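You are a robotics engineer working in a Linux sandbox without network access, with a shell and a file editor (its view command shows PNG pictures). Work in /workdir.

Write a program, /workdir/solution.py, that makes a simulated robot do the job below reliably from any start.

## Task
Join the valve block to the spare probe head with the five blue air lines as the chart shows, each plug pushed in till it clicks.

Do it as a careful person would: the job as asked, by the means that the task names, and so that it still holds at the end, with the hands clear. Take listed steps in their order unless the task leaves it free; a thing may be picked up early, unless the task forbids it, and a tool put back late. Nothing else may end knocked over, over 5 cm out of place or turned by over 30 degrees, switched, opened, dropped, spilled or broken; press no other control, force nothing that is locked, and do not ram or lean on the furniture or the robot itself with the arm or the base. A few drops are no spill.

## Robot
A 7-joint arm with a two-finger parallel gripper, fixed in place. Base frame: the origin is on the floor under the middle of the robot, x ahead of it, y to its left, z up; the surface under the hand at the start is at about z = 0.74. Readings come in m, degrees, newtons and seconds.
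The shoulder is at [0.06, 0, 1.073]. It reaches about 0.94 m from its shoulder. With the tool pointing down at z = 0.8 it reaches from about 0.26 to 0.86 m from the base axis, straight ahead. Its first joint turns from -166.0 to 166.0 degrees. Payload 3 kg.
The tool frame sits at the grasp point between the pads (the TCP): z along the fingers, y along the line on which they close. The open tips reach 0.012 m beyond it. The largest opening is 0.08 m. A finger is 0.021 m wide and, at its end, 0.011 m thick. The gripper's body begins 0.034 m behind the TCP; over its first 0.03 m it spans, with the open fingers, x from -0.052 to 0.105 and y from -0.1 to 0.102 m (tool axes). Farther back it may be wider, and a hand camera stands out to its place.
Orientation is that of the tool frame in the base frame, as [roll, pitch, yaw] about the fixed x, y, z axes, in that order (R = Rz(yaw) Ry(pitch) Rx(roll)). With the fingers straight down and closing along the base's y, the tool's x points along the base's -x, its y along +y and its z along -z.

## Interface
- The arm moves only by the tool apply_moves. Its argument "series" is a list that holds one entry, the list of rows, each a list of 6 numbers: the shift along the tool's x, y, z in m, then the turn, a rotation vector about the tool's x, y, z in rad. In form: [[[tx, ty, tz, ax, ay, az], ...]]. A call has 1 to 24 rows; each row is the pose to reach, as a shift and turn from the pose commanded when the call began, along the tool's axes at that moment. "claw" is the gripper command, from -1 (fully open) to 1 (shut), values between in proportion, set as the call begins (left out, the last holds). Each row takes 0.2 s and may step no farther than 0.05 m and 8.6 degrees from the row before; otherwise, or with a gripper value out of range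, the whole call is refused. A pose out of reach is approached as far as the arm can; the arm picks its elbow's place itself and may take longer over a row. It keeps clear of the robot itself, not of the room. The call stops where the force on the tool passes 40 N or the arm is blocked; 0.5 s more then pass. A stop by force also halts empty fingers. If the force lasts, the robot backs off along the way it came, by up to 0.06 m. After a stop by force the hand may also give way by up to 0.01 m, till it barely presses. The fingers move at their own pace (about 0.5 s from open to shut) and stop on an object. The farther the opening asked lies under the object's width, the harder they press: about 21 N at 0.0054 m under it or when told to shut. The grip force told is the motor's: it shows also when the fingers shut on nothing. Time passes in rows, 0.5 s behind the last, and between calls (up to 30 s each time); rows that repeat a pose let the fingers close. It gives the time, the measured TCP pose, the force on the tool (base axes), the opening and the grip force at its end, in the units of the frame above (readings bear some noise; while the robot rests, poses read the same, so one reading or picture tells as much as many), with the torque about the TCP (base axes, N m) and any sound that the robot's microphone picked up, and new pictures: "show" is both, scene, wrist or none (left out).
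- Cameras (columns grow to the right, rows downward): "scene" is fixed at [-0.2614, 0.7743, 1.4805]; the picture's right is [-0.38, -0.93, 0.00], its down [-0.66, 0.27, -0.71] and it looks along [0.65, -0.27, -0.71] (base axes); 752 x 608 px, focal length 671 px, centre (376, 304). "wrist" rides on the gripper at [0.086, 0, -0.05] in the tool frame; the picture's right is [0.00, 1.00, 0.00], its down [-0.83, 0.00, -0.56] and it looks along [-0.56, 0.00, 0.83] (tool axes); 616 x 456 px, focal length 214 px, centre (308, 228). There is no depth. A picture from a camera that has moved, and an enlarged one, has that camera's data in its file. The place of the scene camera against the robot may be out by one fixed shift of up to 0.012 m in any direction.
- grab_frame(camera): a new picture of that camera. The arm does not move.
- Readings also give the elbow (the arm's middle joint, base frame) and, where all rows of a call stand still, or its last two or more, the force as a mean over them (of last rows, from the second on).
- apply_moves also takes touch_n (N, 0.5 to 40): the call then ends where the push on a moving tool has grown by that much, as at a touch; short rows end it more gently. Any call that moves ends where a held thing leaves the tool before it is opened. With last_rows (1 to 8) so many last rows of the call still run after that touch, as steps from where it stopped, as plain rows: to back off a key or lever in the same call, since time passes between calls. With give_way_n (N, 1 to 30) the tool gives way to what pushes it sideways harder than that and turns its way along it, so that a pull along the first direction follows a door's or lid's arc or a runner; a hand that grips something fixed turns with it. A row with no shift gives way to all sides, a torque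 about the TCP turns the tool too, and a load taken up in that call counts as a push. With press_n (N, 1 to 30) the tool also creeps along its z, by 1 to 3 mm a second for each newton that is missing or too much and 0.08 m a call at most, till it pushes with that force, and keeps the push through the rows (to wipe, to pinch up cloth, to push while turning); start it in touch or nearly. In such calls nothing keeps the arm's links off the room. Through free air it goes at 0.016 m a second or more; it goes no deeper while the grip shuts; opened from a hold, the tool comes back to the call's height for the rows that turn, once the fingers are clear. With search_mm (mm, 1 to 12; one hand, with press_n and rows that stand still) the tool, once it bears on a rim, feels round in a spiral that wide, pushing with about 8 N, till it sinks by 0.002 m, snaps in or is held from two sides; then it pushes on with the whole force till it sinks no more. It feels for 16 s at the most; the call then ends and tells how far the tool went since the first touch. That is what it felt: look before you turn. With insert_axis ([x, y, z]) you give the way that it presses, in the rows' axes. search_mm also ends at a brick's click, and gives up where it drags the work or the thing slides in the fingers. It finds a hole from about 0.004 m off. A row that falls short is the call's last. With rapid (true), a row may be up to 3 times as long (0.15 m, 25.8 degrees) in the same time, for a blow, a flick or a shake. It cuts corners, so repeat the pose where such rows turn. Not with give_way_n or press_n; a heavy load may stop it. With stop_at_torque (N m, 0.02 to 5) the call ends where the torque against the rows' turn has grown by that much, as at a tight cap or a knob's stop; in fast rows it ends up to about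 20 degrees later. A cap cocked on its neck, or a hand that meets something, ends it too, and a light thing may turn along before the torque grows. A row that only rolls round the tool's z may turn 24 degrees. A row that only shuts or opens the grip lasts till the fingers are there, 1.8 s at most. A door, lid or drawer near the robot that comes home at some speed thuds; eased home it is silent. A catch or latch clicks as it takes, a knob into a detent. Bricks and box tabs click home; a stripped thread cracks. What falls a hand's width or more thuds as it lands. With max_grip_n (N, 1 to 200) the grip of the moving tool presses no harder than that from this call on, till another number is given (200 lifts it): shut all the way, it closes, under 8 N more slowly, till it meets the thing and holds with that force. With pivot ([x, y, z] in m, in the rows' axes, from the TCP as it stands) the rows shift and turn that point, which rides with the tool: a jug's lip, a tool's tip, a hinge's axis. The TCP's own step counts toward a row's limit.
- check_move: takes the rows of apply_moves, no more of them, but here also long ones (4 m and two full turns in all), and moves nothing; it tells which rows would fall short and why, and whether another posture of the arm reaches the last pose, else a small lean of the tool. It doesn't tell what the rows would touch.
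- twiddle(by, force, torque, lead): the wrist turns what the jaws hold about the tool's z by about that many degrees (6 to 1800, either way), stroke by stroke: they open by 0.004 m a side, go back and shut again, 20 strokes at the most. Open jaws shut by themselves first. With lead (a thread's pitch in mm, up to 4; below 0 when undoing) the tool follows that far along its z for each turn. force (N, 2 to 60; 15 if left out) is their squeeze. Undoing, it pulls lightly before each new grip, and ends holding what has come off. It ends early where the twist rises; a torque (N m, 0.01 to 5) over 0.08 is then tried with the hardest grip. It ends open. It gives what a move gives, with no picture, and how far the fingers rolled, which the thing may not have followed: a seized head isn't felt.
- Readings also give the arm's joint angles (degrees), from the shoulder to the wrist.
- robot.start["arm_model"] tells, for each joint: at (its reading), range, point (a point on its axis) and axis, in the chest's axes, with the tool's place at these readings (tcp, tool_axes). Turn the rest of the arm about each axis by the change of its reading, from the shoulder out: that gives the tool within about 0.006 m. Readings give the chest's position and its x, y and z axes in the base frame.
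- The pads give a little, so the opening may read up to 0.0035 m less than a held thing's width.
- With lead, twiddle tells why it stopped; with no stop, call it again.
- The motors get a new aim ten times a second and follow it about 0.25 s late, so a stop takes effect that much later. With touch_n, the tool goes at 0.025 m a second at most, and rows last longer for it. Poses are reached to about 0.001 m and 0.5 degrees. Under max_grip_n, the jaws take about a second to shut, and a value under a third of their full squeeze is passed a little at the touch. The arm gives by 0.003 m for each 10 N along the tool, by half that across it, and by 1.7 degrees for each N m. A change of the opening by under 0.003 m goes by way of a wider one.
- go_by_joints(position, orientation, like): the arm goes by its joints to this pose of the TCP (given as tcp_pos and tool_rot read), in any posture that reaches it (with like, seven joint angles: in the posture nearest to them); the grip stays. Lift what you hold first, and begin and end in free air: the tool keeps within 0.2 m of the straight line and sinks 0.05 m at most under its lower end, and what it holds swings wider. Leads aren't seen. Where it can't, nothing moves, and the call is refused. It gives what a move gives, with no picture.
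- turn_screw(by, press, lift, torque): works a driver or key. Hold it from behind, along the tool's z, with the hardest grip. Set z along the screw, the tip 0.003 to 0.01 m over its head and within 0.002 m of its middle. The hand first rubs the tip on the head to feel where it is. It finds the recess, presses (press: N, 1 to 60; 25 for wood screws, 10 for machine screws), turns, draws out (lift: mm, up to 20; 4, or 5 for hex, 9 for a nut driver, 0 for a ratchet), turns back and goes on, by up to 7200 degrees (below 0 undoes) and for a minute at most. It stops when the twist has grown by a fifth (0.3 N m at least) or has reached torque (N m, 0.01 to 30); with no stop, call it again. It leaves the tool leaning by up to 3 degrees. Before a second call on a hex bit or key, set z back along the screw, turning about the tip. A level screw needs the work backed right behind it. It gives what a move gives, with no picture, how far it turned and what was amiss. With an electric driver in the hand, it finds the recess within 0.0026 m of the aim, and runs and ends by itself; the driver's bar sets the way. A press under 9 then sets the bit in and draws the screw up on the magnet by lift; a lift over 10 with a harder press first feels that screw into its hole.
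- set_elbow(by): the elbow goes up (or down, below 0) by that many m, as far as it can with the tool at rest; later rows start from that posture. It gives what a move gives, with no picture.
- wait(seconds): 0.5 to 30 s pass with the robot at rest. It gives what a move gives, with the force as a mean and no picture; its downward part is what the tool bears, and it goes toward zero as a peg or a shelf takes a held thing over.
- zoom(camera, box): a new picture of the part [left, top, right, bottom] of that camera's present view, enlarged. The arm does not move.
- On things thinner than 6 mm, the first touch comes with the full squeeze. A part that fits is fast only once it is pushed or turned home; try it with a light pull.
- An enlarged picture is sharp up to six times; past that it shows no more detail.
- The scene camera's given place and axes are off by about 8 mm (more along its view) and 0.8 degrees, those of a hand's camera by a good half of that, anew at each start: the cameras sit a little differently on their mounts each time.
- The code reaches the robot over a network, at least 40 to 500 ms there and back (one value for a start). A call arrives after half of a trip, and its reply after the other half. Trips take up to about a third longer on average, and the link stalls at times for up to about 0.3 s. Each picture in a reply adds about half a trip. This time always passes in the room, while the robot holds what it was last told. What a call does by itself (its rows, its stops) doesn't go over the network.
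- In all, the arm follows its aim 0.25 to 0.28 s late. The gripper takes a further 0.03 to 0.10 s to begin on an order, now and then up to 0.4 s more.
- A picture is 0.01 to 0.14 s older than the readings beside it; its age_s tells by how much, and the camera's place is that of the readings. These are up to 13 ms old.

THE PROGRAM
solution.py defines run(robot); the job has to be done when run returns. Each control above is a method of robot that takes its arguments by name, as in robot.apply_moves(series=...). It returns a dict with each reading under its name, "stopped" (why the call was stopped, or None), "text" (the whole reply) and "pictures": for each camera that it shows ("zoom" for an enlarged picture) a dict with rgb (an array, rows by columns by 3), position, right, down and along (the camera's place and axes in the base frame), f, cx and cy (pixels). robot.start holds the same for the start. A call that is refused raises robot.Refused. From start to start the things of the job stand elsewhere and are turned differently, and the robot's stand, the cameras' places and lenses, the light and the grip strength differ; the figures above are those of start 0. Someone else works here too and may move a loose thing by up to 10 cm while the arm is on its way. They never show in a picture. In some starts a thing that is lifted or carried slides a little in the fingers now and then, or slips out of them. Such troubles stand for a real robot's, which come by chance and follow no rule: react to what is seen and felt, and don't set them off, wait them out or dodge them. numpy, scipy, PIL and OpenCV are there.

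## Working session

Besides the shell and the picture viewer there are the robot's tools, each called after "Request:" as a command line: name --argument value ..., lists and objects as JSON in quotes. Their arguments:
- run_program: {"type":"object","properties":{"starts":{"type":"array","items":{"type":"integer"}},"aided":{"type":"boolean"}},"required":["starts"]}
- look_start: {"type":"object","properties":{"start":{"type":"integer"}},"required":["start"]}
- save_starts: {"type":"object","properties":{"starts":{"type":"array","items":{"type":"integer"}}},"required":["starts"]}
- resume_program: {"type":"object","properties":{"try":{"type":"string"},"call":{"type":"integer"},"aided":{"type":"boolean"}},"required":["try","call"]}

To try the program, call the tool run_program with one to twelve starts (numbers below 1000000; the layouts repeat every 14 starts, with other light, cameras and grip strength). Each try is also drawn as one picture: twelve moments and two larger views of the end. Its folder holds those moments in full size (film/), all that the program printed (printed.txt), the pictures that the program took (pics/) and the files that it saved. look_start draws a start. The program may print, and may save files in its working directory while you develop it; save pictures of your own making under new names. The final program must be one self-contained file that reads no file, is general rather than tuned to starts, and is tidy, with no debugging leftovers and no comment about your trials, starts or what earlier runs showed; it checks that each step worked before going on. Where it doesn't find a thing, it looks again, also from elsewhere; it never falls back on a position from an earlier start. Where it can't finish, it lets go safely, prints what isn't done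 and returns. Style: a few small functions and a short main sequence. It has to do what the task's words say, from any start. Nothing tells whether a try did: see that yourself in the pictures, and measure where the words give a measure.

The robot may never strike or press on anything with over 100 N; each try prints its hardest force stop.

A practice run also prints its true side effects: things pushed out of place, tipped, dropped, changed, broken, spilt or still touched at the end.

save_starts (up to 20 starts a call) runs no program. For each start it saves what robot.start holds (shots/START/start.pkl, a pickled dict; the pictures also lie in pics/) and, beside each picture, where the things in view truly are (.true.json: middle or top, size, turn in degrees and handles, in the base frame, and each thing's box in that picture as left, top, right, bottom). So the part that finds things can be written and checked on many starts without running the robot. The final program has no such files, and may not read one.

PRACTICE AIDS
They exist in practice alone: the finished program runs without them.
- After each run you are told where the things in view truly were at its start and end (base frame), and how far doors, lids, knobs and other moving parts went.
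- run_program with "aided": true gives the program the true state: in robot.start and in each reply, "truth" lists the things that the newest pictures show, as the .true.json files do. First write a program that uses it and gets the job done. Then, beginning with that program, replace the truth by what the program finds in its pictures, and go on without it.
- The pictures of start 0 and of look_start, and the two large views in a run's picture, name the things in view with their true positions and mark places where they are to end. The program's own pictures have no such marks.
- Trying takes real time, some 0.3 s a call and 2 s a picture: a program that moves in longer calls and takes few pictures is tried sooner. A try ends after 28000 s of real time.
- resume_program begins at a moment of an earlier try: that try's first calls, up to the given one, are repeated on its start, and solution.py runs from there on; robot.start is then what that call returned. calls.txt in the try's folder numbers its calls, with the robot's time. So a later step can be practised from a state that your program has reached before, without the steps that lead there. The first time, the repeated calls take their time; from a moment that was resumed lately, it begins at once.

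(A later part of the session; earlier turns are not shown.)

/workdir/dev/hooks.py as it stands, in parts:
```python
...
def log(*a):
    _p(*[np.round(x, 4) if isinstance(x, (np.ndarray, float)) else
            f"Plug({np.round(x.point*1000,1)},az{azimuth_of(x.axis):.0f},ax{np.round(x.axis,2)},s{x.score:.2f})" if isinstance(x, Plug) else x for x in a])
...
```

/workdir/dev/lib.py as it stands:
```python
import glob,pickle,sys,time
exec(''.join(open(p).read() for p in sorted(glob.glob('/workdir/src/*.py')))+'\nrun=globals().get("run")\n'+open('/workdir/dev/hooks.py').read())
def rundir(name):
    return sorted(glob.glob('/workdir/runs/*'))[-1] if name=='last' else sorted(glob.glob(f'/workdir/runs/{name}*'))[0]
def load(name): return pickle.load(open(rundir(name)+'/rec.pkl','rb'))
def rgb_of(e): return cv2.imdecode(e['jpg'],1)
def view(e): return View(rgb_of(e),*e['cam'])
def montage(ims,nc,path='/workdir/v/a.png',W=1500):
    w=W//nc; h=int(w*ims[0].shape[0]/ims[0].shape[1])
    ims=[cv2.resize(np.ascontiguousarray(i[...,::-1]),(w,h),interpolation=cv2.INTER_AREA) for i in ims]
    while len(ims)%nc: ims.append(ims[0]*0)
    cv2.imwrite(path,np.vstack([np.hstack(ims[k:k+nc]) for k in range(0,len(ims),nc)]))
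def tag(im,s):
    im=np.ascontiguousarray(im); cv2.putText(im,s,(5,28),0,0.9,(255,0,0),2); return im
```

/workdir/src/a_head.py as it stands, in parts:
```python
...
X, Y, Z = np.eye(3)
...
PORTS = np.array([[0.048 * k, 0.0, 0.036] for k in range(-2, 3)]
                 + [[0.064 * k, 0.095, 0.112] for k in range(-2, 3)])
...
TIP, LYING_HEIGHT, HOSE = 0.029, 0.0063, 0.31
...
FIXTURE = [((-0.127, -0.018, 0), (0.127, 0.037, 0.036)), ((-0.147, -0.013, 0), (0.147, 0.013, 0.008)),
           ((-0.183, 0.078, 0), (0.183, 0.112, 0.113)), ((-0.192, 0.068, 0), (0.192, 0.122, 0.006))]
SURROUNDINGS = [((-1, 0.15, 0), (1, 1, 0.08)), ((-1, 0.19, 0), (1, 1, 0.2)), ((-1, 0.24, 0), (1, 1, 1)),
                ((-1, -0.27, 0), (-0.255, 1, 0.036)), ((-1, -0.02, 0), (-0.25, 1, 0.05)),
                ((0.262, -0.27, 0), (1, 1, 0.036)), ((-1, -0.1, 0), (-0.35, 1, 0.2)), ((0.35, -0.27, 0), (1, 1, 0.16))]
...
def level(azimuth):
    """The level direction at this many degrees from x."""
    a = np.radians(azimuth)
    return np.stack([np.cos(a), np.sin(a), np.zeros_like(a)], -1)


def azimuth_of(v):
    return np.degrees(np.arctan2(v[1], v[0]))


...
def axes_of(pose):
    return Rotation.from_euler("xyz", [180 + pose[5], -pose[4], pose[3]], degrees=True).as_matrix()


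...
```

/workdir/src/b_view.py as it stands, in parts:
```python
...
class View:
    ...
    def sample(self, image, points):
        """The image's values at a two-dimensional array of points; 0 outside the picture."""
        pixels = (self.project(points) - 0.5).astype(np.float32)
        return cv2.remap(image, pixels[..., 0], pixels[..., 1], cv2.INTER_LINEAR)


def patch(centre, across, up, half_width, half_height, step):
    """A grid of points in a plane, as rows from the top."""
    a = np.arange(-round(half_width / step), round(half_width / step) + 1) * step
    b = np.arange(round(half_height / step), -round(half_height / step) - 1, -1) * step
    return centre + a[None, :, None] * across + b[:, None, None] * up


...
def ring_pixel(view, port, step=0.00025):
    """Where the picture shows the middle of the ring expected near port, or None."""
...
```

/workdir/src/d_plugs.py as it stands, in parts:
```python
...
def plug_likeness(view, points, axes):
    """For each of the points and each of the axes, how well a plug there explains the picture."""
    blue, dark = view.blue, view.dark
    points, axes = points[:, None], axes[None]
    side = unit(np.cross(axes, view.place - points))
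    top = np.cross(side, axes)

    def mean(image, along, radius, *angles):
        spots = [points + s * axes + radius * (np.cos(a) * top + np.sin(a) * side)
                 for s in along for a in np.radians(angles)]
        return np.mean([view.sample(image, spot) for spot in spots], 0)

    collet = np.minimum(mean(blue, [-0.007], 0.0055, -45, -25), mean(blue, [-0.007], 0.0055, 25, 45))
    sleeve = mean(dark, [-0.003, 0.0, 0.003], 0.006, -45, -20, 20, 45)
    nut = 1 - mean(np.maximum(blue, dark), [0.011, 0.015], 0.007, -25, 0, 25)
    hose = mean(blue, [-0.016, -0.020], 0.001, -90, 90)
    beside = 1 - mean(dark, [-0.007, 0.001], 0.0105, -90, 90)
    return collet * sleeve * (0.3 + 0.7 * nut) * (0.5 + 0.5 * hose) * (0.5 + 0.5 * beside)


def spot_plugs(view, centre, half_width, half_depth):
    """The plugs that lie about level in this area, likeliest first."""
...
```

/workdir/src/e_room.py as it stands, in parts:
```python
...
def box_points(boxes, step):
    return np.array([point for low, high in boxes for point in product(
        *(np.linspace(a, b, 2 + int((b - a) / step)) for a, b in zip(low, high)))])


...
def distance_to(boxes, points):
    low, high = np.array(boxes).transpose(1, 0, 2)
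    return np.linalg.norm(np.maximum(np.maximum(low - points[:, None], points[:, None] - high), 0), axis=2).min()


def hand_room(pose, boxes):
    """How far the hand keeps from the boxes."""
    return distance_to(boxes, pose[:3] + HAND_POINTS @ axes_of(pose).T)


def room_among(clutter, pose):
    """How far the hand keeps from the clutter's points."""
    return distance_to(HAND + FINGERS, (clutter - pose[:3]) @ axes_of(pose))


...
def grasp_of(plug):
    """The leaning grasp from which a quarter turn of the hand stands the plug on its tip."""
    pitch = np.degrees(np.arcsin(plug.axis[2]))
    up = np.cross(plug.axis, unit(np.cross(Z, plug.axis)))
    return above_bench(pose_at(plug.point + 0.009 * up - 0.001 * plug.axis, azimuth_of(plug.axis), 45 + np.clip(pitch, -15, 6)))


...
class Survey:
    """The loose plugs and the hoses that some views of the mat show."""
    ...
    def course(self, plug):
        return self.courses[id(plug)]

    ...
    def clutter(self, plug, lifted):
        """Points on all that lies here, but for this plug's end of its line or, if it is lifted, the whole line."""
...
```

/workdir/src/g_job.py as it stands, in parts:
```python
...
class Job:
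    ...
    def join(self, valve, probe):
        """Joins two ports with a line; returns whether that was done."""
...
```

```bash
cd /workdir && grep -B6 -A2 "held thing left" runs/*/log.txt | sed 's/,ax\[[^]]*\]//g; s/  */ /g; s/Plug//g; s/runs.//; s/.log.txt//' | cut -c1-220; grep -l "left the tool" runs/*/*.txt; grep -h "passed its limit\|blocked" -B2 runs/013*/log.txt | cut -c1-200
```

```text
010_start0- [466 pick_up] [-203. -95.2 27.4] [180 45 0] miss 3.0 0.2 F [-0.4 0.1 0.4] gap 26.0 q [83, 53, -6, 89, 82, 40, 58] el 1.2
010_start0- [468 pick_up] [-202.8 -96.9 22.9] [-180 44 -1] miss 6.4 0.5 F [-1.1 -0.8 1. ] gap 26.0 q [84, 54, -8, 89, 83, 41, 57] el 1.2 stopped in row 5: touch
010_start0- [470 pick_up] [-202.3 -96.8 23.5] [180 44 0] miss 0.8 0.4 F [-1.2 -1.6 1.5] gap 9.8 q [84, 54, -8, 89, 82, 41, 58] el 1.2
010_start0- [472 pick_up] [-202. -97.2 52.9] [180 44 0] miss 0.9 0.6 F [-0.3 0.3 -0.3] gap 9.8 q [84, 50, -8, 91, 81, 41, 60] el 1.22
010_start0- <pic 67 in_hand>
010_start0-held (along -1.2 up -17.8 y -0.0 pitch 0.1 s 1.00) seen (along -1.8 up -17.8 y -1.2 pitch -3.2 s 0.74)
010_start0: [477 plug_valve] [ -15.8 -130.3 339.2] [180 45 0] miss 52.3 0.3 F [ 1.8 -0.9 3.7] gap 0.0 q [77, 6, -17, 117, 56, 59, 74] el 1.38 heard: thud stopped in row 16: the held thing left the tool
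010_start0:SETBACK a move fell short (stopped in row 16: the held thing left the tool; the commanded pose is now the measured one)
010_start0- <pic 68 scene>
010_start0- [480 let_go] [ -16. -129.5 336.8] [180 45 0] miss 2.5 0.3 F [-0.2 0.1 0.1] gap 25.8 q [77, 6, -17, 117, 56, 59, 74] el 1.38
runs/010_start0/log.txt
runs/010_start0/printed.txt
  [505 creep] [  86.2 -206.    28.5] [10  0  0] miss 1.1 0.2 F [-0.2 -0.1  0.3] gap 21.9 q [99, 20, -11, 151, 23, 9, -79] el 1.34
  [509 pick_up] [  86.3 -205.    11.9] [10  0  0] miss 0.9 0.2 F [-0.6 -0.1  2. ] gap 21.9 q [96, 24, -8, 150, 25, 7, -80] el 1.33
  [510 pick_up] [  86.6 -206.2   12.7] [10  0  0] miss 1.9 0.2 F [ 0.9 -1.1  7.1] gap 20.4 q [96, 23, -8, 150, 25, 7, -80] el 1.33 stopped in row 1: the force on the tool passed its limit at 40 N (the
--
  [254 close_look] [  91.4 -155.3  121.2] [90  0  0] miss 1.1 0.2 F [ 0.2 -0.3 -1.1] gap 22.4 q [76, -22, -70, 167, -46, 29, -129] el 1.38
  <pic 42 close_look>
  [256 close_look] [ 156.9 -159.2   72.6] [90 -1  0] miss 11.0 0.6 F [-0.1  0.2  0.5] gap 22.4 q [98, -5, -100, 171, -27, 10, -154] el 1.39 stopped in row 4: the arm was blocked (arm near the robot's 
SETBACK a move fell short (stopped in row 4: the arm was blocked (arm near the robot's body); the commanded pose is now the measured one)
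--
  [738 creep] [112.  -75.9  31.9] [-20 -20   0] miss 0.7 0.3 F [-0.1 -0.   0. ] gap 21.9 q [138, -29, -130, 157, 35, -6, -102] el 1.32
  [741 pick_up] [112.8 -76.7  15.3] [-20 -20   0] miss 1.7 0.3 F [-0.3  0.3 -1. ] gap 21.9 q [140, -33, -133, 156, 34, -9, -103] el 1.31 stopped in row 14: touch
  [742 pick_up] [112.9 -76.8  15.4] [-20 -20   0] miss 0.2 0.0 F [ 0.2 -0.9  2.2] gap 13.9 q [140, -33, -133, 156, 34, -9, -103] el 1.31 stopped in row 2: the force on the tool passed its limit at 40 
--
  [248 creep] [ 159.1 -182.1   28.8] [4 0 0] miss 1.0 0.1 F [ 0.2 -0.1 -0.4] gap 22.9 q [60, 23, -4, 144, 6, 13, -88] el 1.33
  [252 pick_up] [ 160.1 -180.9   11.8] [4 0 0] miss 1.9 0.0 F [ 0.7 -0.1  1.5] gap 22.4 q [59, 26, -3, 143, 6, 11, -89] el 1.32
  [253 pick_up] [ 160.1 -181.    11.8] [4 0 0] miss 1.6 0.0 F [ 0.9 -2.5  8.3] gap 12.2 q [59, 26, -3, 143, 6, 11, -89] el 1.32 stopped in row 1: the force on the tool passed its limit at 40 N (the re
--
  [587 creep] [ 182.1 -111.6   29.7] [0 0 0] miss 1.1 0.2 F [-0.3 -0.1 -0.2] gap 22.1 q [70, 30, -16, 131, 23, 21, -100] el 1.31
  [591 pick_up] [ 182.6 -111.4   12.1] [0 0 0] miss 1.7 0.2 F [-0.1 -1.  -0.9] gap 22.1 q [68, 33, -14, 130, 24, 19, -101] el 1.29
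  [592 pick_up] [ 182.6 -111.6   12. ] [0 0 0] miss 1.5 0.2 F [ 0.7 -1.1  2.3] gap 13.7 q [68, 33, -14, 130, 24, 19, -101] el 1.29 stopped in row 2: the force on the tool passed its limit at 40 N (the
```

```bash
cd /workdir && cat > /tmp/g.py <<'E'
import re,glob,numpy as np
for f in sorted(glob.glob('runs/013*/log.txt')):
    L=open(f).read().splitlines(); out=[]
    for i,l in enumerate(L):
        if l.startswith('choose'): direct='direct' in l
        if l.startswith('close'):
            P=re.findall(r'Plug\(\[([^\]]*)\],az(-?\d+),ax\[([^\]]*)\],s([\d.]+)',l)
            free,flat=P[-2],P[-1]; fp=np.array(free[0].split(),float)
            b=free if 7.8<fp[2]<30 and float(free[3])>float(flat[3]) else flat
            pt=np.array(b[0].split(),float); ax=np.array(b[2].split(),float)
        if ' take]' in l and direct:
            m=L[i-1]; tcp=np.array(re.search(r'\] \[([^\]]*)\]',m).group(1).split(),float); gap=float(re.search(r'gap ([\d.]+)',m).group(1))
            d=pt-tcp
            nxt=[x for x in L[i:i+25] if x.startswith('held')]
            sl=float(nxt[0].split('slide')[1].split()[0]) if nxt and gap<12.8 else np.nan
            out.append(f"{gap:.1f}{'*' if gap>12.8 else ''}({d@ax:.1f},{d[2]:.0f},z{pt[2]:.0f},{sl:.1f})")
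    print(f[9:17],' '.join(out))
E
python /tmp/g.py
```

```text
start1/l 10.6(1.1,-11,z6,2.8) 10.6(0.7,-11,z5,3.0) 10.2(1.5,-11,z6,2.5) 11.7(2.1,-10,z6,-0.7) 10.8(2.2,-9,z7,1.2) 10.5(1.7,-10,z6,2.3) 10.5(2.2,-11,z5,2.4) 10.7(1.6,-10,z6,1.9) 10.5(1.2,-11,z6,1.5) 10.5(1.9,-10,z6,1.7)
start11/ 10.7(1.4,-11,z7,nan) 10.5(1.3,-10,z7,nan) 13.4*(-0.0,-10,z6,nan) 10.6(1.6,-8,z9,nan) 13.4*(-0.3,-9,z7,nan)
start12/ 10.7(1.2,-10,z7,1.6) 13.3*(-0.4,-9,z11,nan) 11.6(0.6,-10,z6,0.3) 10.3(1.0,-12,z5,2.4) 11.7(1.3,-9,z7,2.0) 13.6*(0.2,-10,z6,nan) 10.6(1.8,-11,z7,1.0) 10.6(0.2,-11,z5,3.5) 10.4(1.2,-10,z7,2.9) 10.6(2.0,-11,z6,0.6) 10.9(1.4,-13,z5,-0.1) 10.8(1.8,-10,z6,1.2)
start13/ 13.2*(1.1,-11,z6,nan) 10.7(2.3,-12,z6,0.9) 11.9(1.5,-11,z6,-0.5) 13.3*(0.0,-11,z6,nan) 10.4(1.0,-11,z7,3.9) 10.4(1.5,-11,z6,3.4) 12.0(0.7,-10,z6,2.5) 10.6(2.0,-11,z6,1.6) 10.6(2.1,-12,z6,0.8) 10.5(1.3,-12,z6,2.6) 10.8(2.2,-12,z6,0.5) 10.2(0.6,-11,z6,4.1)
start2/l 10.6(0.9,-11,z5,2.6) 10.4(1.3,-9,z8,3.0) 10.3(2.0,-10,z6,1.4) 10.5(1.0,-10,z5,1.8) 11.0(1.4,-10,z6,0.6) 10.9(1.1,-10,z6,1.5) 10.4(1.3,-9,z7,0.7) 10.6(2.1,-10,z6,1.1)
start3/l 10.6(2.4,-10,z6,1.0) 13.1*(0.3,-10,z6,nan) 12.4(0.3,-11,z6,-0.4) 10.7(2.1,-11,z6,1.4) 11.8(0.7,-10,z6,0.8) 10.5(1.0,-11,z6,2.3) 11.6(1.2,-10,z6,-0.7) 10.4(1.7,-10,z7,1.9) 10.7(1.6,-10,z6,1.5) 10.4(2.1,-10,z6,1.2) 10.7(1.5,-11,z6,0.3)
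start4/l 11.0(1.4,-11,z5,0.4) 10.8(1.5,-10,z6,1.4) 10.7(2.0,-11,z6,0.5) 10.6(0.7,-10,z6,1.8) 10.7(1.4,-10,z6,1.3) 10.7(0.9,-11,z6,1.2) 10.6(0.3,-10,z7,3.1) 10.7(1.0,-9,z6,2.0) 10.8(2.3,-10,z6,0.2) 10.8(1.9,-10,z6,0.9)
start5/l 
start7/l 10.8(2.0,-10,z7,1.1) 10.6(2.4,-10,z6,1.2) 10.2(1.6,-11,z7,nan) 11.6(1.5,-10,z6,nan) 11.8(0.9,-10,z6,0.9) 10.4(1.5,-11,z6,1.6) 10.6(1.3,-11,z6,0.8) 10.4(1.1,-10,z6,1.6) 10.3(1.3,-11,z5,1.3) 10.7(1.5,-11,z5,1.9)
```

```bash
cd /workdir && cp -r src old/src_013 && cat > solution.py <<'E'
import numpy as np
from scipy.spatial.transform import Rotation as R
def run(robot):
    def chk(name, angs):
        rows=[[0,0,0,0,0,float(np.radians(a))] for a in angs]
        try: print(name, robot.check_move(series=[rows])["text"][:260].replace("\n"," | "))
        except robot.Refused as e: print(name,"refused",e)
    print(robot.start["joint angles"])
    chk("cont+",[80,160,230]); chk("wrap+",[80,160,-130]); chk("cont-",[-80,-160,-230]); chk("wrap-",[-80,-160,130])
    for name,f in (("wrapped",lambda a:(a+180)%360-180),("cont",lambda a:a)):
        for s in (1,-1):
            try:
                r=robot.apply_moves(series=[[[0,0,0,0,0,float(np.radians(f(s*8*k)))] for k in range(1,25)]])
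                print(name,s,np.round(r["joint angles"]),r["stopped"],"out of reach" in r["text"])
            except robot.Refused as e: print(name,s,"refused",e)
    t=r["time"]
    r=robot.go_by_joints(position=[0.3,0.35,1.07],orientation=[180,0,-135],like=[49,15,0,115,0,65,0])
    print(r["time"]-t,r["text"][:900])
E
```

```text
(no output)
```

Request:
run_program --starts '[5]'

```text
start 5: the program ran to its end; ended at 30 s after 9 calls; force stops 0; side effects: none; picture: runs/014_start5/film.png
truly, at the start (base frame, m): blue air line middle [0.066, 0.501, 0.743]; air line plug middle [-0.037, 0.633, 0.746], turned 132.0 degrees; air line plug middle [0.156, 0.361, 0.746], turned 124.0 degrees; blue air line middle [0.133, 0.407, 0.744]; air line plug middle [0.024, 0.535, 0.747], turned -12.0 degrees; air line plug middle [0.242, 0.279, 0.746], turned 88.0 degrees; blue air line middle [0.132, 0.48, 0.743]; air line plug middle [0.01, 0.598, 0.746], turned 133.0 degrees; air line plug middle [0.249, 0.359, 0.746], turned 123.0 degrees; blue air line middle [0.192, 0.467, 0.743]; air line plug middle [0.069, 0.583, 0.746], turned 134.0 degrees; air line plug middle [0.31, 0.347, 0.746], turned 128.0 degrees; blue air line middle [0.248, 0.521, 0.743]; air line plug middle [0.116, 0.627, 0.746], turned 143.0 degrees; air line plug middle [0.38, 0.415, 0.746], turned 143.0 degrees; spring retainer middle [-0.109, 0.618, 0.757], turned -45.0 degrees
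truly, at the end (base frame, m): blue air line middle [0.066, 0.501, 0.743]; air line plug middle [-0.037, 0.633, 0.746], turned 132.0 degrees; air line plug middle [0.156, 0.361, 0.746], turned 124.0 degrees; blue air line middle [0.133, 0.407, 0.744]; air line plug middle [0.024, 0.535, 0.747], turned -12.0 degrees; air line plug middle [0.242, 0.279, 0.746], turned 88.0 degrees; blue air line middle [0.132, 0.48, 0.743]; air line plug middle [0.01, 0.598, 0.746], turned 133.0 degrees; air line plug middle [0.249, 0.359, 0.746], turned 123.0 degrees; blue air line middle [0.192, 0.467, 0.743]; air line plug middle [0.069, 0.583, 0.746], turned 134.0 degrees; air line plug middle [0.31, 0.347, 0.746], turned 128.0 degrees; blue air line middle [0.248, 0.521, 0.743]; air line plug middle [0.116, 0.627, 0.746], turned 143.0 degrees; air line plug middle [0.38, 0.415, 0.746], turned 143.0 degrees; rod cap middle [0.34, 0.261, 0.754], turned -45.0 degrees
[48.6, 42.1, 86.6, 112.6, -45.0, 71.2, -208.2]
cont+ every row is in reach
wrap+ would fall short: row 3 (row 3: joint 7 at its end (1 is at the shoulder); short by 0.0 m and 115.0 degrees; another posture of the arm reaches the last pose)
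cont- would fall short: row 1, 2, 3 (row 1: joint 2, 7 at its end (1 is at the shoulder); short by 0.001 m and 64.0 degrees; another posture of the arm reaches the last pose)
wrap- would fall short: row 1, 2, 3 (row 1: joint 2, 7 at its end (1 is at the shoulder); short by 0.001 m and 64.0 degrees; another posture of the arm reaches the last pose)
wrapped 1 [ 67.  14.  58. 115. -14.  58. -36.] None False
wrapped -1 [  48.   43.   87.  113.  -46.   72. -208.] None False
cont 1 [ 66.  14.  59. 115. -14.  59. -36.] None False
cont -1 [  48.   44.   88.  113.  -46.   72. -208.] None False
6.199999999999999 time: 30.0
tcp_pos: [0.3005, 0.3498, 1.0701]
tool_rot: [-180.0, -0.2, -135.2]
wrist_force: [0.3, -0.1, 0.0]
moment: [0.02, 0.0, 0.01]
finger_gap: 0.0801
finger_force: 0.0
joint angles: [49.9, -21.2, 5.3, 141.0, 2.2, 60.3, 8.9]
elbow: [0.0291, -0.0251, 1.398]
chest position: [-0.0002, 0.0001, 1.0729]
chest axes: [[1.0, 0.0, 0.0], [0.0, 1.0, 0.0], [0.0, 0.0, 1.0]]
```

```bash
cd /workdir && cat > /tmp/t7.py <<'E'
exec(open('/workdir/dev/lib.py').read())
R=load('013_start11')
ims=[]
for idx in ([13,14,15,16],[19,20,21,22],[32,33,34,35]):
    mat=Survey([view(R[i]) for i in idx],FIXTURE)
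    plug=min(mat.plugs,key=lambda p:abs(azimuth_of(p.axis)+90))
    g=grasp_of(plug); cl=mat.clutter(plug,False)
    print(plug.point,hand_room(g,FIXTURE+SURROUNDINGS),room_among(cl,g),len(mat.course(plug)))
    im=np.full((500,700,3),255,np.uint8); P=lambda p:(int(350+p[0]*1200*1),int(130-p[1]*1200))
    for p in mat.hoses: cv2.circle(im,P(p),1,(150,150,255),-1)
    for p in cl: cv2.circle(im,P(p),1,(0,0,0),-1)
    for p in mat.course(plug): cv2.circle(im,P(p),1,(255,0,0),-1)
    ims.append(im)
montage(ims,3)
E
python /tmp/t7.py | grep -v survey
```

```text
[-0.097  -0.173   0.0063] 0.050143189655734964 0.0018106601717798043 70
[-0.121  -0.192   0.0063] 0.03200000000000003 0.0 70
[-0.102  -0.191   0.0063] 0.05100000000000002 0.0 70
```

View /workdir/v/a.png

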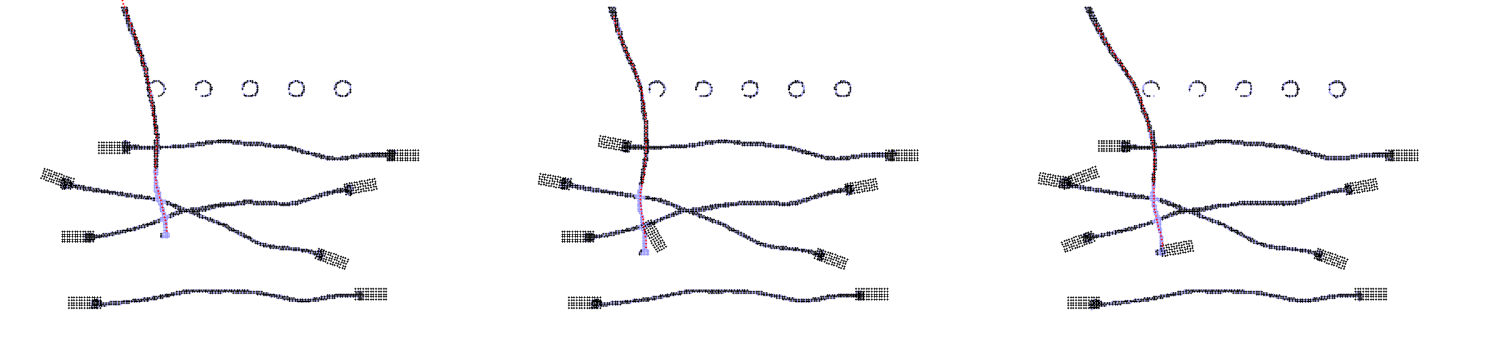

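```bash
cd /workdir && cat > /tmp/g2.py <<'E'
import re,glob,numpy as np
rows=[]
for f in sorted(glob.glob('runs/013*/log.txt')):
    for l in open(f):
        if l.startswith('survey'):
            P=[(np.array(a.split(),float),float(b),float(s)) for a,b,_,s in re.findall(r'Plug\(\[([^\]]*)\],az(-?\d+),ax\[([^\]]*)\],s([\d.]+)',l)]
            for i,(p,a,s) in enumerate(P):
                if s<0.56:
                    d=min([np.linalg.norm(p-q[0]) for q in P[:i]]+[999])
                    rows.append((f[14:16],s,round(d),p[:2].astype(int).tolist(),int(a)))
seen=set()
for r in sorted(rows,key=lambda r:-r[1]):
    k=(r[0],round(r[3][0]/8),round(r[3][1]/8))
    if k in seen: continue
    seen.add(k); print(r,end=' ')
E
python /tmp/g2.py
```

```text
('11', 0.55, 141, [-185, -245], 180) ('11', 0.55, 81, [-151, -61], 170) ('12', 0.55, 99, [-216, -143], -160) ('13', 0.55, 206, [-136, -238], 180) ('2/', 0.55, 48, [-214, -157], 170) ('2/', 0.55, 124, [-188, -242], 170) ('3/', 0.55, 138, [-138, -199], 170) ('3/', 0.55, 138, [-222, -89], -170) ('4/', 0.55, 49, [-152, -195], 180) ('12', 0.54, 90, [-180, -220], -170) ('4/', 0.54, 319, [-191, -225], 170) ('4/', 0.54, 163, [-130, -194], 180) ('13', 0.53, 81, [-198, -201], -170) ('13', 0.53, 88, [-173, -39], 170) ('2/', 0.53, 125, [-185, -117], -170) ('3/', 0.53, 78, [-231, -166], 170) ('4/', 0.53, 113, [-214, -114], 180) ('1/', 0.52, 85, [-158, -138], -170) ('12', 0.52, 89, [-180, -219], 180) ('12', 0.52, 87, [-91, -214], 170) ('13', 0.52, 42, [-142, -196], -170) ('11', 0.5, 70, [-193, -168], 180) ('13', 0.5, 98, [-215, -141], 180) ('3/', 0.5, 74, [-153, -111], -170) ('13', 0.48, 58, [-189, -202], -150) ('4/', 0.48, 50, [-175, -150], 180) ('7/', 0.48, 68, [-146, -101], -170) ('1/', 0.47, 74, [91, -115], -20) ('4/', 0.46, 81, [-138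, -115], 180) ('4/', 0.43, 74, [-212, -117], -170) ('3/', 0.4, 70, [-154, -107], 170) ('4/', 0.39, 75, [-139, -119], -170) ('7/', 0.39, 61, [-203, -169], 180) ('7/', 0.39, 51, [125, -281], -40) ('3/', 0.38, 170, [-15, 49], 10) ('7/', 0.35, 15, [-170, -180], 40) ('2/', 0.34, 19, [-167, 3], -30) ('7/', 0.33, 17, [113, -269], 140) ('3/', 0.29, 13, [-26, 55], 100) ('7/', 0.28, 64, [-147, -97], 170) ('11', 0.27, 17, [-203, -101], 20) ('12', 0.27, 139, [170, 58], 90) ('11', 0.26, 32, [-116, -160], -60) ('11', 0.26, 16, [-204, -101], 30) ('2/', 0.26, 19, [-166, 5], -20) ('2/', 0.26, 11, [-178, -1], -100) ('11', 0.25, 12, [-93, -183], 10) ('11', 0.25, 16, [-206, -99], 40) ('13', 0.25, 46, [-53, -80], 80) ('13', 0.25, 34, [-64, -82], 90) 
```

```bash
cd /workdir && cat > /tmp/t8.py <<'E'
exec(open('/workdir/dev/lib.py').read())
ims=[]
for name in ('013_start7','013_start4','013_start13'):
    R=load(name); i=[k for k,e in enumerate(R) if e['label']=='halves'][0]
    v=view(R[i]); print(name,v.light,v.rgb.shape)
    ims+=[v.rgb,(np.dstack([v.dark,v.dark*0,v.blue])*255).astype(np.uint8)]
    v=view(R[i+1]); ims+=[(np.dstack([v.dark,v.dark*0,v.blue])*255).astype(np.uint8)]
montage(ims,3)
E
python /tmp/t8.py
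```

```text
013_start7 148.0 (456, 616, 3)
013_start4 174.0 (456, 616, 3)
013_start13 135.0 (456, 616, 3)
```

View /workdir/v/a.png

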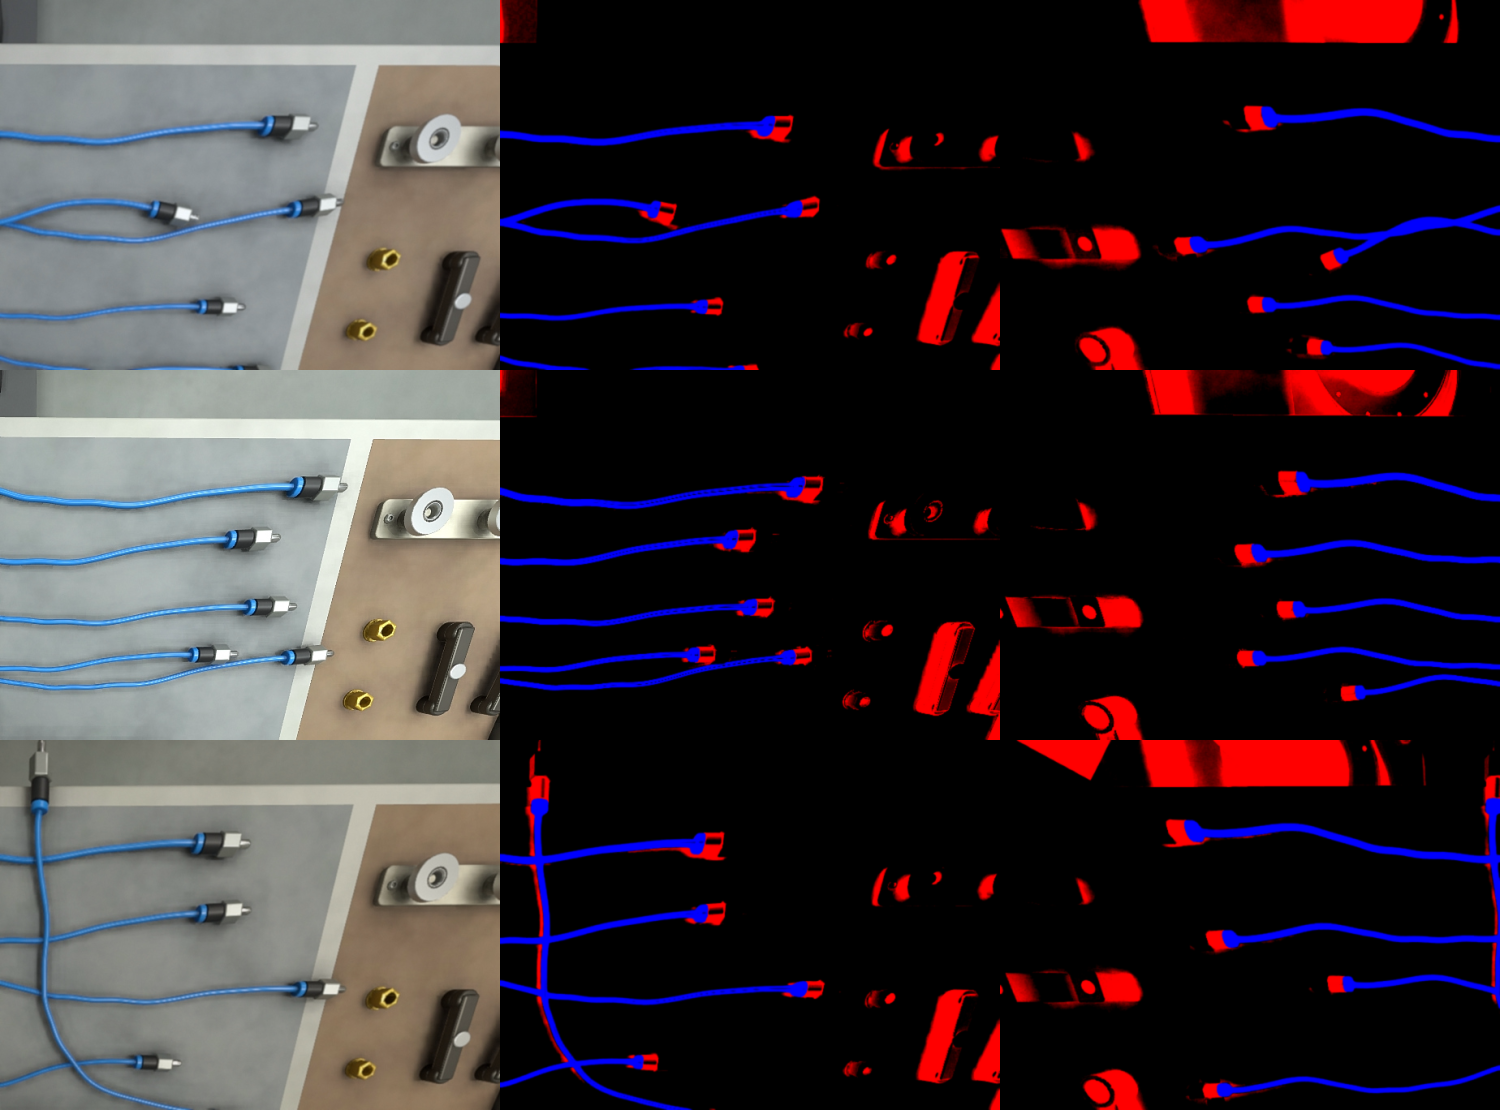

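```bash
cd /workdir && cat > /tmp/t9.py <<'E'
exec(open('/workdir/dev/lib.py').read())
src=open('/workdir/src/d_plugs.py').read()
old="sleeve = mean(dark, [-0.003, 0.0, 0.003], 0.006, -45, -20, 20, 45)"
var={'old':old,
 'top':"sleeve = np.sort([mean(dark, [-0.003, 0.0, 0.003], 0.006, a) for a in (-55, -33, -11, 11, 33, 55)], 0)[2:].mean(0)",
 'prod':"sleeve = np.prod([np.max([mean(dark, [-0.003, 0.0, 0.003], 0.006, a * way) for a in (15, 35, 55)], 0) for way in (-1, 1)], 0)"}
V=[]
for name in ('013_start7','013_start4','013_start11','013_start13','013_start2','013_start3'):
    R=load(name); H=[k for k,e in enumerate(R) if e['label']=='halves']
    V+=[(name[9:],i,view(R[i])) for i in H[:4]+H[4:24:4]]
for key,line in var.items():
    exec(src.replace(old,line)); S=[]; t=time.time()
    for name,i,v in V:
        for p in spot_plugs(v,Survey.MIDDLE+LYING_HEIGHT*Z,*Survey.REACH):
            if distance_to(FIXTURE,np.linspace(p.point,v.place,120))>0.003: S.append((round(float(p.score),2),name,i,*(p.point[:2]*1000).round().astype(int).tolist(),round(azimuth_of(p.axis))))
    S.sort(reverse=True); print(key,round(time.time()-t),np.histogram([s[0] for s in S],np.arange(0.1,1.11,0.1))[0]); print('  ',[s for s in S if 0.27<s[0]<0.6][:28] if key!='old' else '')
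E
python /tmp/t9.py
```

```text
old 6 [29 28 14 31 55 37 17  4 32  7]
   
top 7 [30 52  9  3 13 39 33 37 64  8]
   [(0.58, '4', 20, -213, -117, -170), (0.58, '4', 7, -213, -117, -170), (0.58, '3', 7, -154, -111, -170), (0.57, '4', 33, -138, -115, 180), (0.56, '4', 14, -138, -115, 180), (0.55, '4', 39, -138, -115, 180), (0.55, '4', 39, -213, -113, 180), (0.55, '11', 38, -194, -167, 180), (0.54, '7', 41, -146, -102, -170), (0.53, '7', 7, -147, -97, 170), (0.53, '13', 33, -197, -200, 180), (0.52, '7', 28, -147, -101, -170), (0.52, '4', 20, -138, -115, 180), (0.48, '7', 21, -147, -97, 170), (0.41, '3', 10, -15, 49, 10), (0.4, '11', 9, -30, -130, -80), (0.39, '11', 19, -116, -160, -60), (0.38, '7', 14, -170, -180, 40), (0.37, '13', 27, -62, -81, 90), (0.37, '13', 13, -53, -80, 80), (0.34, '13', 39, -62, -81, 90), (0.33, '7', 21, -171, -180, 40), (0.33, '3', 9, -30, 53, 120), (0.33, '11', 9, -38, -122, 30), (0.32, '13', 33, -62, -81, 90), (0.3, '13', 7, -10, -148, -70), (0.29, '2', 14, -128, -176, 30), (0.29, '13', 20, -65, -81, 90)]
prod 7 [10 13  0  4  4 34 46 43 58  8]
   [(0.59, '4', 39, -212, -117, -170), (0.59, '13', 33, -198, -200, 180), (0.56, '11', 25, -194, -168, 180), (0.52, '7', 7, -147, -97, 170), (0.49, '7', 21, -146, -97, 170), (0.42, '11', 9, -29, -130, -80), (0.41, '11', 38, -193, -166, 180), (0.4, '3', 10, -15, 49, 10), (0.29, '7', 35, -185, -49, -170), (0.29, '3', 9, -26, 55, 100)]
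```

```bash
cd /workdir && cat > /tmp/t10.py <<'E'
exec(open('/workdir/dev/lib.py').read())
import re
src=open('/workdir/src/d_plugs.py').read()
old="sleeve = mean(dark, [-0.003, 0.0, 0.003], 0.006, -45, -20, 20, 45)"
new="sleeve = np.prod([np.max([mean(dark, [-0.003, 0.0, 0.003], 0.006, a * way) for a in (15, 35, 55)], 0) for way in (-1, 1)], 0)"
f0=plug_likeness; exec(src.replace(old,new)); f1=plug_likeness
out=[]
for s in (1,2,3,4,7,12,13):
    name=f'013_start{s}'; d=[x for x in glob.glob('runs/013*') if x.endswith(name)][0]
    R=pickle.load(open(d+'/rec.pkl','rb')); L=open(d+'/log.txt').read().splitlines()
    for i,l in enumerate(L):
        if l.startswith('held'):
            e=R[int(L[i-1].split()[1])]; v=view(e)
            al,up,y,pi=map(float,re.search(r'along (\S+) up (\S+) y (\S+) pitch (\S+)',l).groups())
            pt=np.array([(al+up)/1414,0,(al-up)/1414]); a=np.radians(pi+45); ax=np.array([np.sin(a),0,np.cos(a)])
            A=axes_of(e['pose']); point,axis=e['pose'][:3]+A@pt,A@ax; slides=np.arange(-0.012,0.012,0.00025); r=[]
            for f in (f0,f1):
                lk=f(v,point+slides[:,None]*axis,axis[None])[:,0]; r+=[1000*np.average(slides,weights=np.maximum(lk-0.5*lk.max(),1e-9)),lk.max()]
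            pushes=[]
            for x in L[i+1:]:
                if x.startswith('trial'): tr=x.split()[1]
                if x.startswith('push') and x.endswith('True'): break
            seen=re.search(r'seen \(along (\S+) up (\S+) y (\S+) pitch (\S+) s ([\d.]+)',l).groups()
            out.append([*r,float(tr),*map(float,seen)])
out=np.array(out); print((out[:,2]-out[:,0]).mean(),(out[:,2]-out[:,0]).std(),np.sort(out[:,1])[:5],np.sort(out[:,3])[:5])
print(out[out[:,4]!=0.5].round(2)); ok=out[out[:,4]==0.5]; print(ok.mean(0).round(2),ok.std(0).round(2))
E
python /tmp/t10.py
```

```text
0.0034303752990313685 0.023710206177212752 [0.10106654 0.1041256  0.11249933 0.11480351 0.11537486] [0.10106654 0.1041256  0.11249933 0.11480351 0.11537486]
[[ -0.77   0.1   -0.77   0.1   -2.3    1.7   -9.6    0.3   12.     0.72]
 [  2.4    0.37   2.4    0.37  -2.3    4.3  -10.4    0.2   -0.5    0.7 ]
 [  1.38   0.4    1.38   0.4   -2.3    3.5   -8.6   -0.3    1.     0.69]
 [  1.16   0.48   1.16   0.48   3.3    3.1   -8.2   -0.3   -3.2    0.63]
 [  1.96   0.22   1.95   0.22   3.3    5.2   -2.7   -0.1   13.6    0.56]
 [  0.92   0.21   0.92   0.21   2.     2.5   -9.7    0.3    7.8    0.81]
 [  0.91   0.46   0.91   0.46  -5.     2.5   -6.5   -0.1   13.6    0.74]
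 [  0.31   0.17   0.31   0.17  -2.3    1.    -8.8    0.6   11.2    0.87]
 [  3.53   0.14   3.53   0.14  -2.3    5.5   -3.7    0.9   11.9    0.53]
 [ -0.48   0.12  -0.48   0.12  -2.3    1.8   -8.6    0.1   14.5    0.77]
 [  2.42   0.49   2.39   0.49  -2.3    3.1   -9.2    0.3    5.3    0.68]
 [  4.09   0.15   4.17   0.15  -2.3    4.7  -11.     0.7    2.3    0.54]]
[  1.5    0.3    1.5    0.3    0.5    2.7  -10.45   0.03   4.14   0.72] [0.96 0.16 0.96 0.16 0.   1.06 1.99 0.43 4.63 0.1 ]
```

```bash
cd /workdir && python - <<'E'
import re
p='src/d_plugs.py'; s=open(p).read()
s=s.replace("""    sleeve = mean(dark, [-0.003, 0.0, 0.003], 0.006, -45, -20, 20, 45)
""","""    sleeve = np.prod([np.max([mean(dark, [-0.003, 0.0, 0.003], 0.006, way * angle) for angle in (15, 35, 55)], 0)
                      for way in (-1, 1)], 0)
""")
open(p,'w').write(s)
E
cat > /tmp/t11.py <<'E'
exec(open('/workdir/dev/lib.py').read())
ims=[]
for s in (1,2,3,4,7,11,12,13):
    d=[x for x in glob.glob('runs/013*') if x.endswith(f'start{s}')][0]
    R=pickle.load(open(d+'/rec.pkl','rb')); v=view(R[-1]); ims.append(tag(v.rgb.copy(),str(s)))
    around=box_points([((-0.002,-0.002,0.016),(0.002,0.002,0.023))],0.002)
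    print(s,[round(float(plug_likeness(v,port+around,-Z[None]).max()),2) for port in PORTS],''.join('o' if ring_pixel(v,port) is not None else '.' for port in PORTS))
montage(ims,3)
E
python /tmp/t11.py
```

```text
1 [0.59, 0.56, 0.69, 0.63, 0.56, 0.56, 0.05, 0.54, 0.44, 0.71] ..........
2 [0.0, 0.62, 0.81, 0.75, 0.71, 0.84, 0.0, 0.56, 0.72, 0.83] o....o....
3 [0.61, 0.72, 0.08, 0.67, 0.69, 0.59, 0.0, 0.74, 0.0, 0.66] ..........
4 [0.75, 0.71, 0.83, 0.76, 0.7, 0.88, 0.2, 0.89, 0.47, 0.91] .oo..o.o.o
7 [0.0, 0.75, 0.81, 0.73, 0.72, 0.76, 0.0, 0.15, 0.74, 0.62] o.....o...
11 [0.0, 0.0, 0.0, 0.0, 0.0, 0.0, 0.0, 0.0, 0.0, 0.0] oooooooooo
12 [0.67, 0.73, 0.84, 0.71, 0.76, 0.79, 0.0, 0.36, 0.0, 0.87] ....oo...o
13 [0.55, 0.61, 0.86, 0.7, 0.68, 0.68, 0.3, 0.69, 0.63, 0.68] .......o..
```

View /workdir/v/a.png

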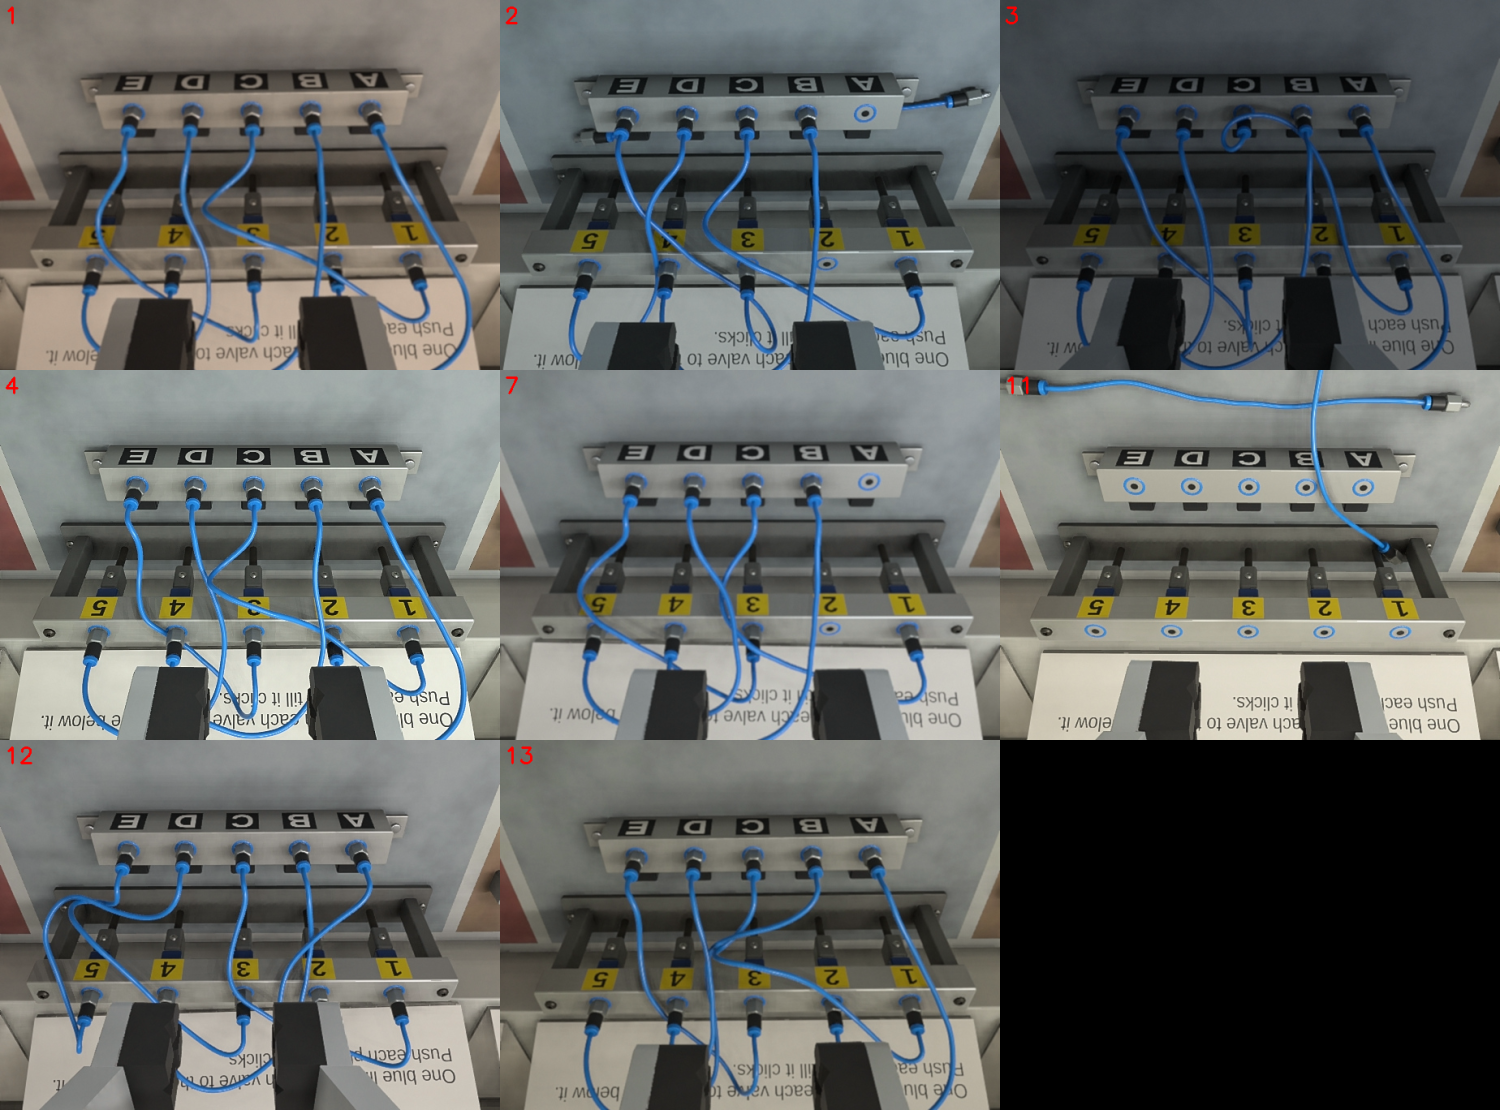

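```bash
cd /workdir && cat > /tmp/t11.py <<'E'
exec(open('/workdir/dev/lib.py').read())
def hole(view, port):
    middles = patch(port, X, Y, 0.002, 0.002, 0.0005).reshape(-1, 1, 3)
    red = view.rgb[..., 0].astype(np.float32) + 5
    centre, rim = (view.sample(red, middles + radius * level(np.arange(0.0, 360, 30))) for radius in (0.001, 0.005))
    return np.max(np.sort(rim, 1)[:, 2] / np.maximum(centre.max(1),1))
for s in (1,2,3,4,7,11,12,13):
    d=[x for x in glob.glob('runs/013*') if x.endswith(f'start{s}')][0]
    R=pickle.load(open(d+'/rec.pkl','rb')); v=view(R[-1])
    print(s,[round(float(hole(v,port)),1) for port in PORTS], [round(float(hole(view(R[6 if s==99 else 9]),port)),1) for port in PORTS[:2]])
E
python /tmp/t11.py
```

```text
1 [1.0, 1.0, 1.0, 0.9, 0.9, 1.1, 0.9, 0.9, 1.0, 1.0] [2.1, 2.1]
2 [3.5, 0.9, 0.9, 0.7, 0.9, 1.0, 3.3, 0.9, 0.9, 1.0] [2.4, 2.6]
3 [0.9, 0.9, 1.0, 0.8, 0.9, 1.1, 0.9, 1.0, 1.1, 0.9] [2.8, 3.6]
4 [0.9, 1.0, 0.9, 0.7, 0.9, 0.9, 1.0, 0.9, 0.9, 0.9] [2.4, 2.8]
7 [3.3, 0.9, 0.9, 1.0, 0.8, 1.0, 3.1, 0.9, 0.9, 0.9] [2.4, 2.8]
11 [3.3, 3.2, 3.1, 3.2, 3.3, 2.6, 3.3, 2.6, 3.6, 2.7] [2.2, 2.6]
12 [0.9, 1.0, 0.9, 0.9, 1.0, 1.0, 0.9, 1.2, 0.9, 0.9] [2.4, 2.8]
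13 [1.0, 0.9, 1.0, 0.8, 0.9, 0.9, 0.9, 1.0, 0.8, 0.9] [2.5, 2.8]
```

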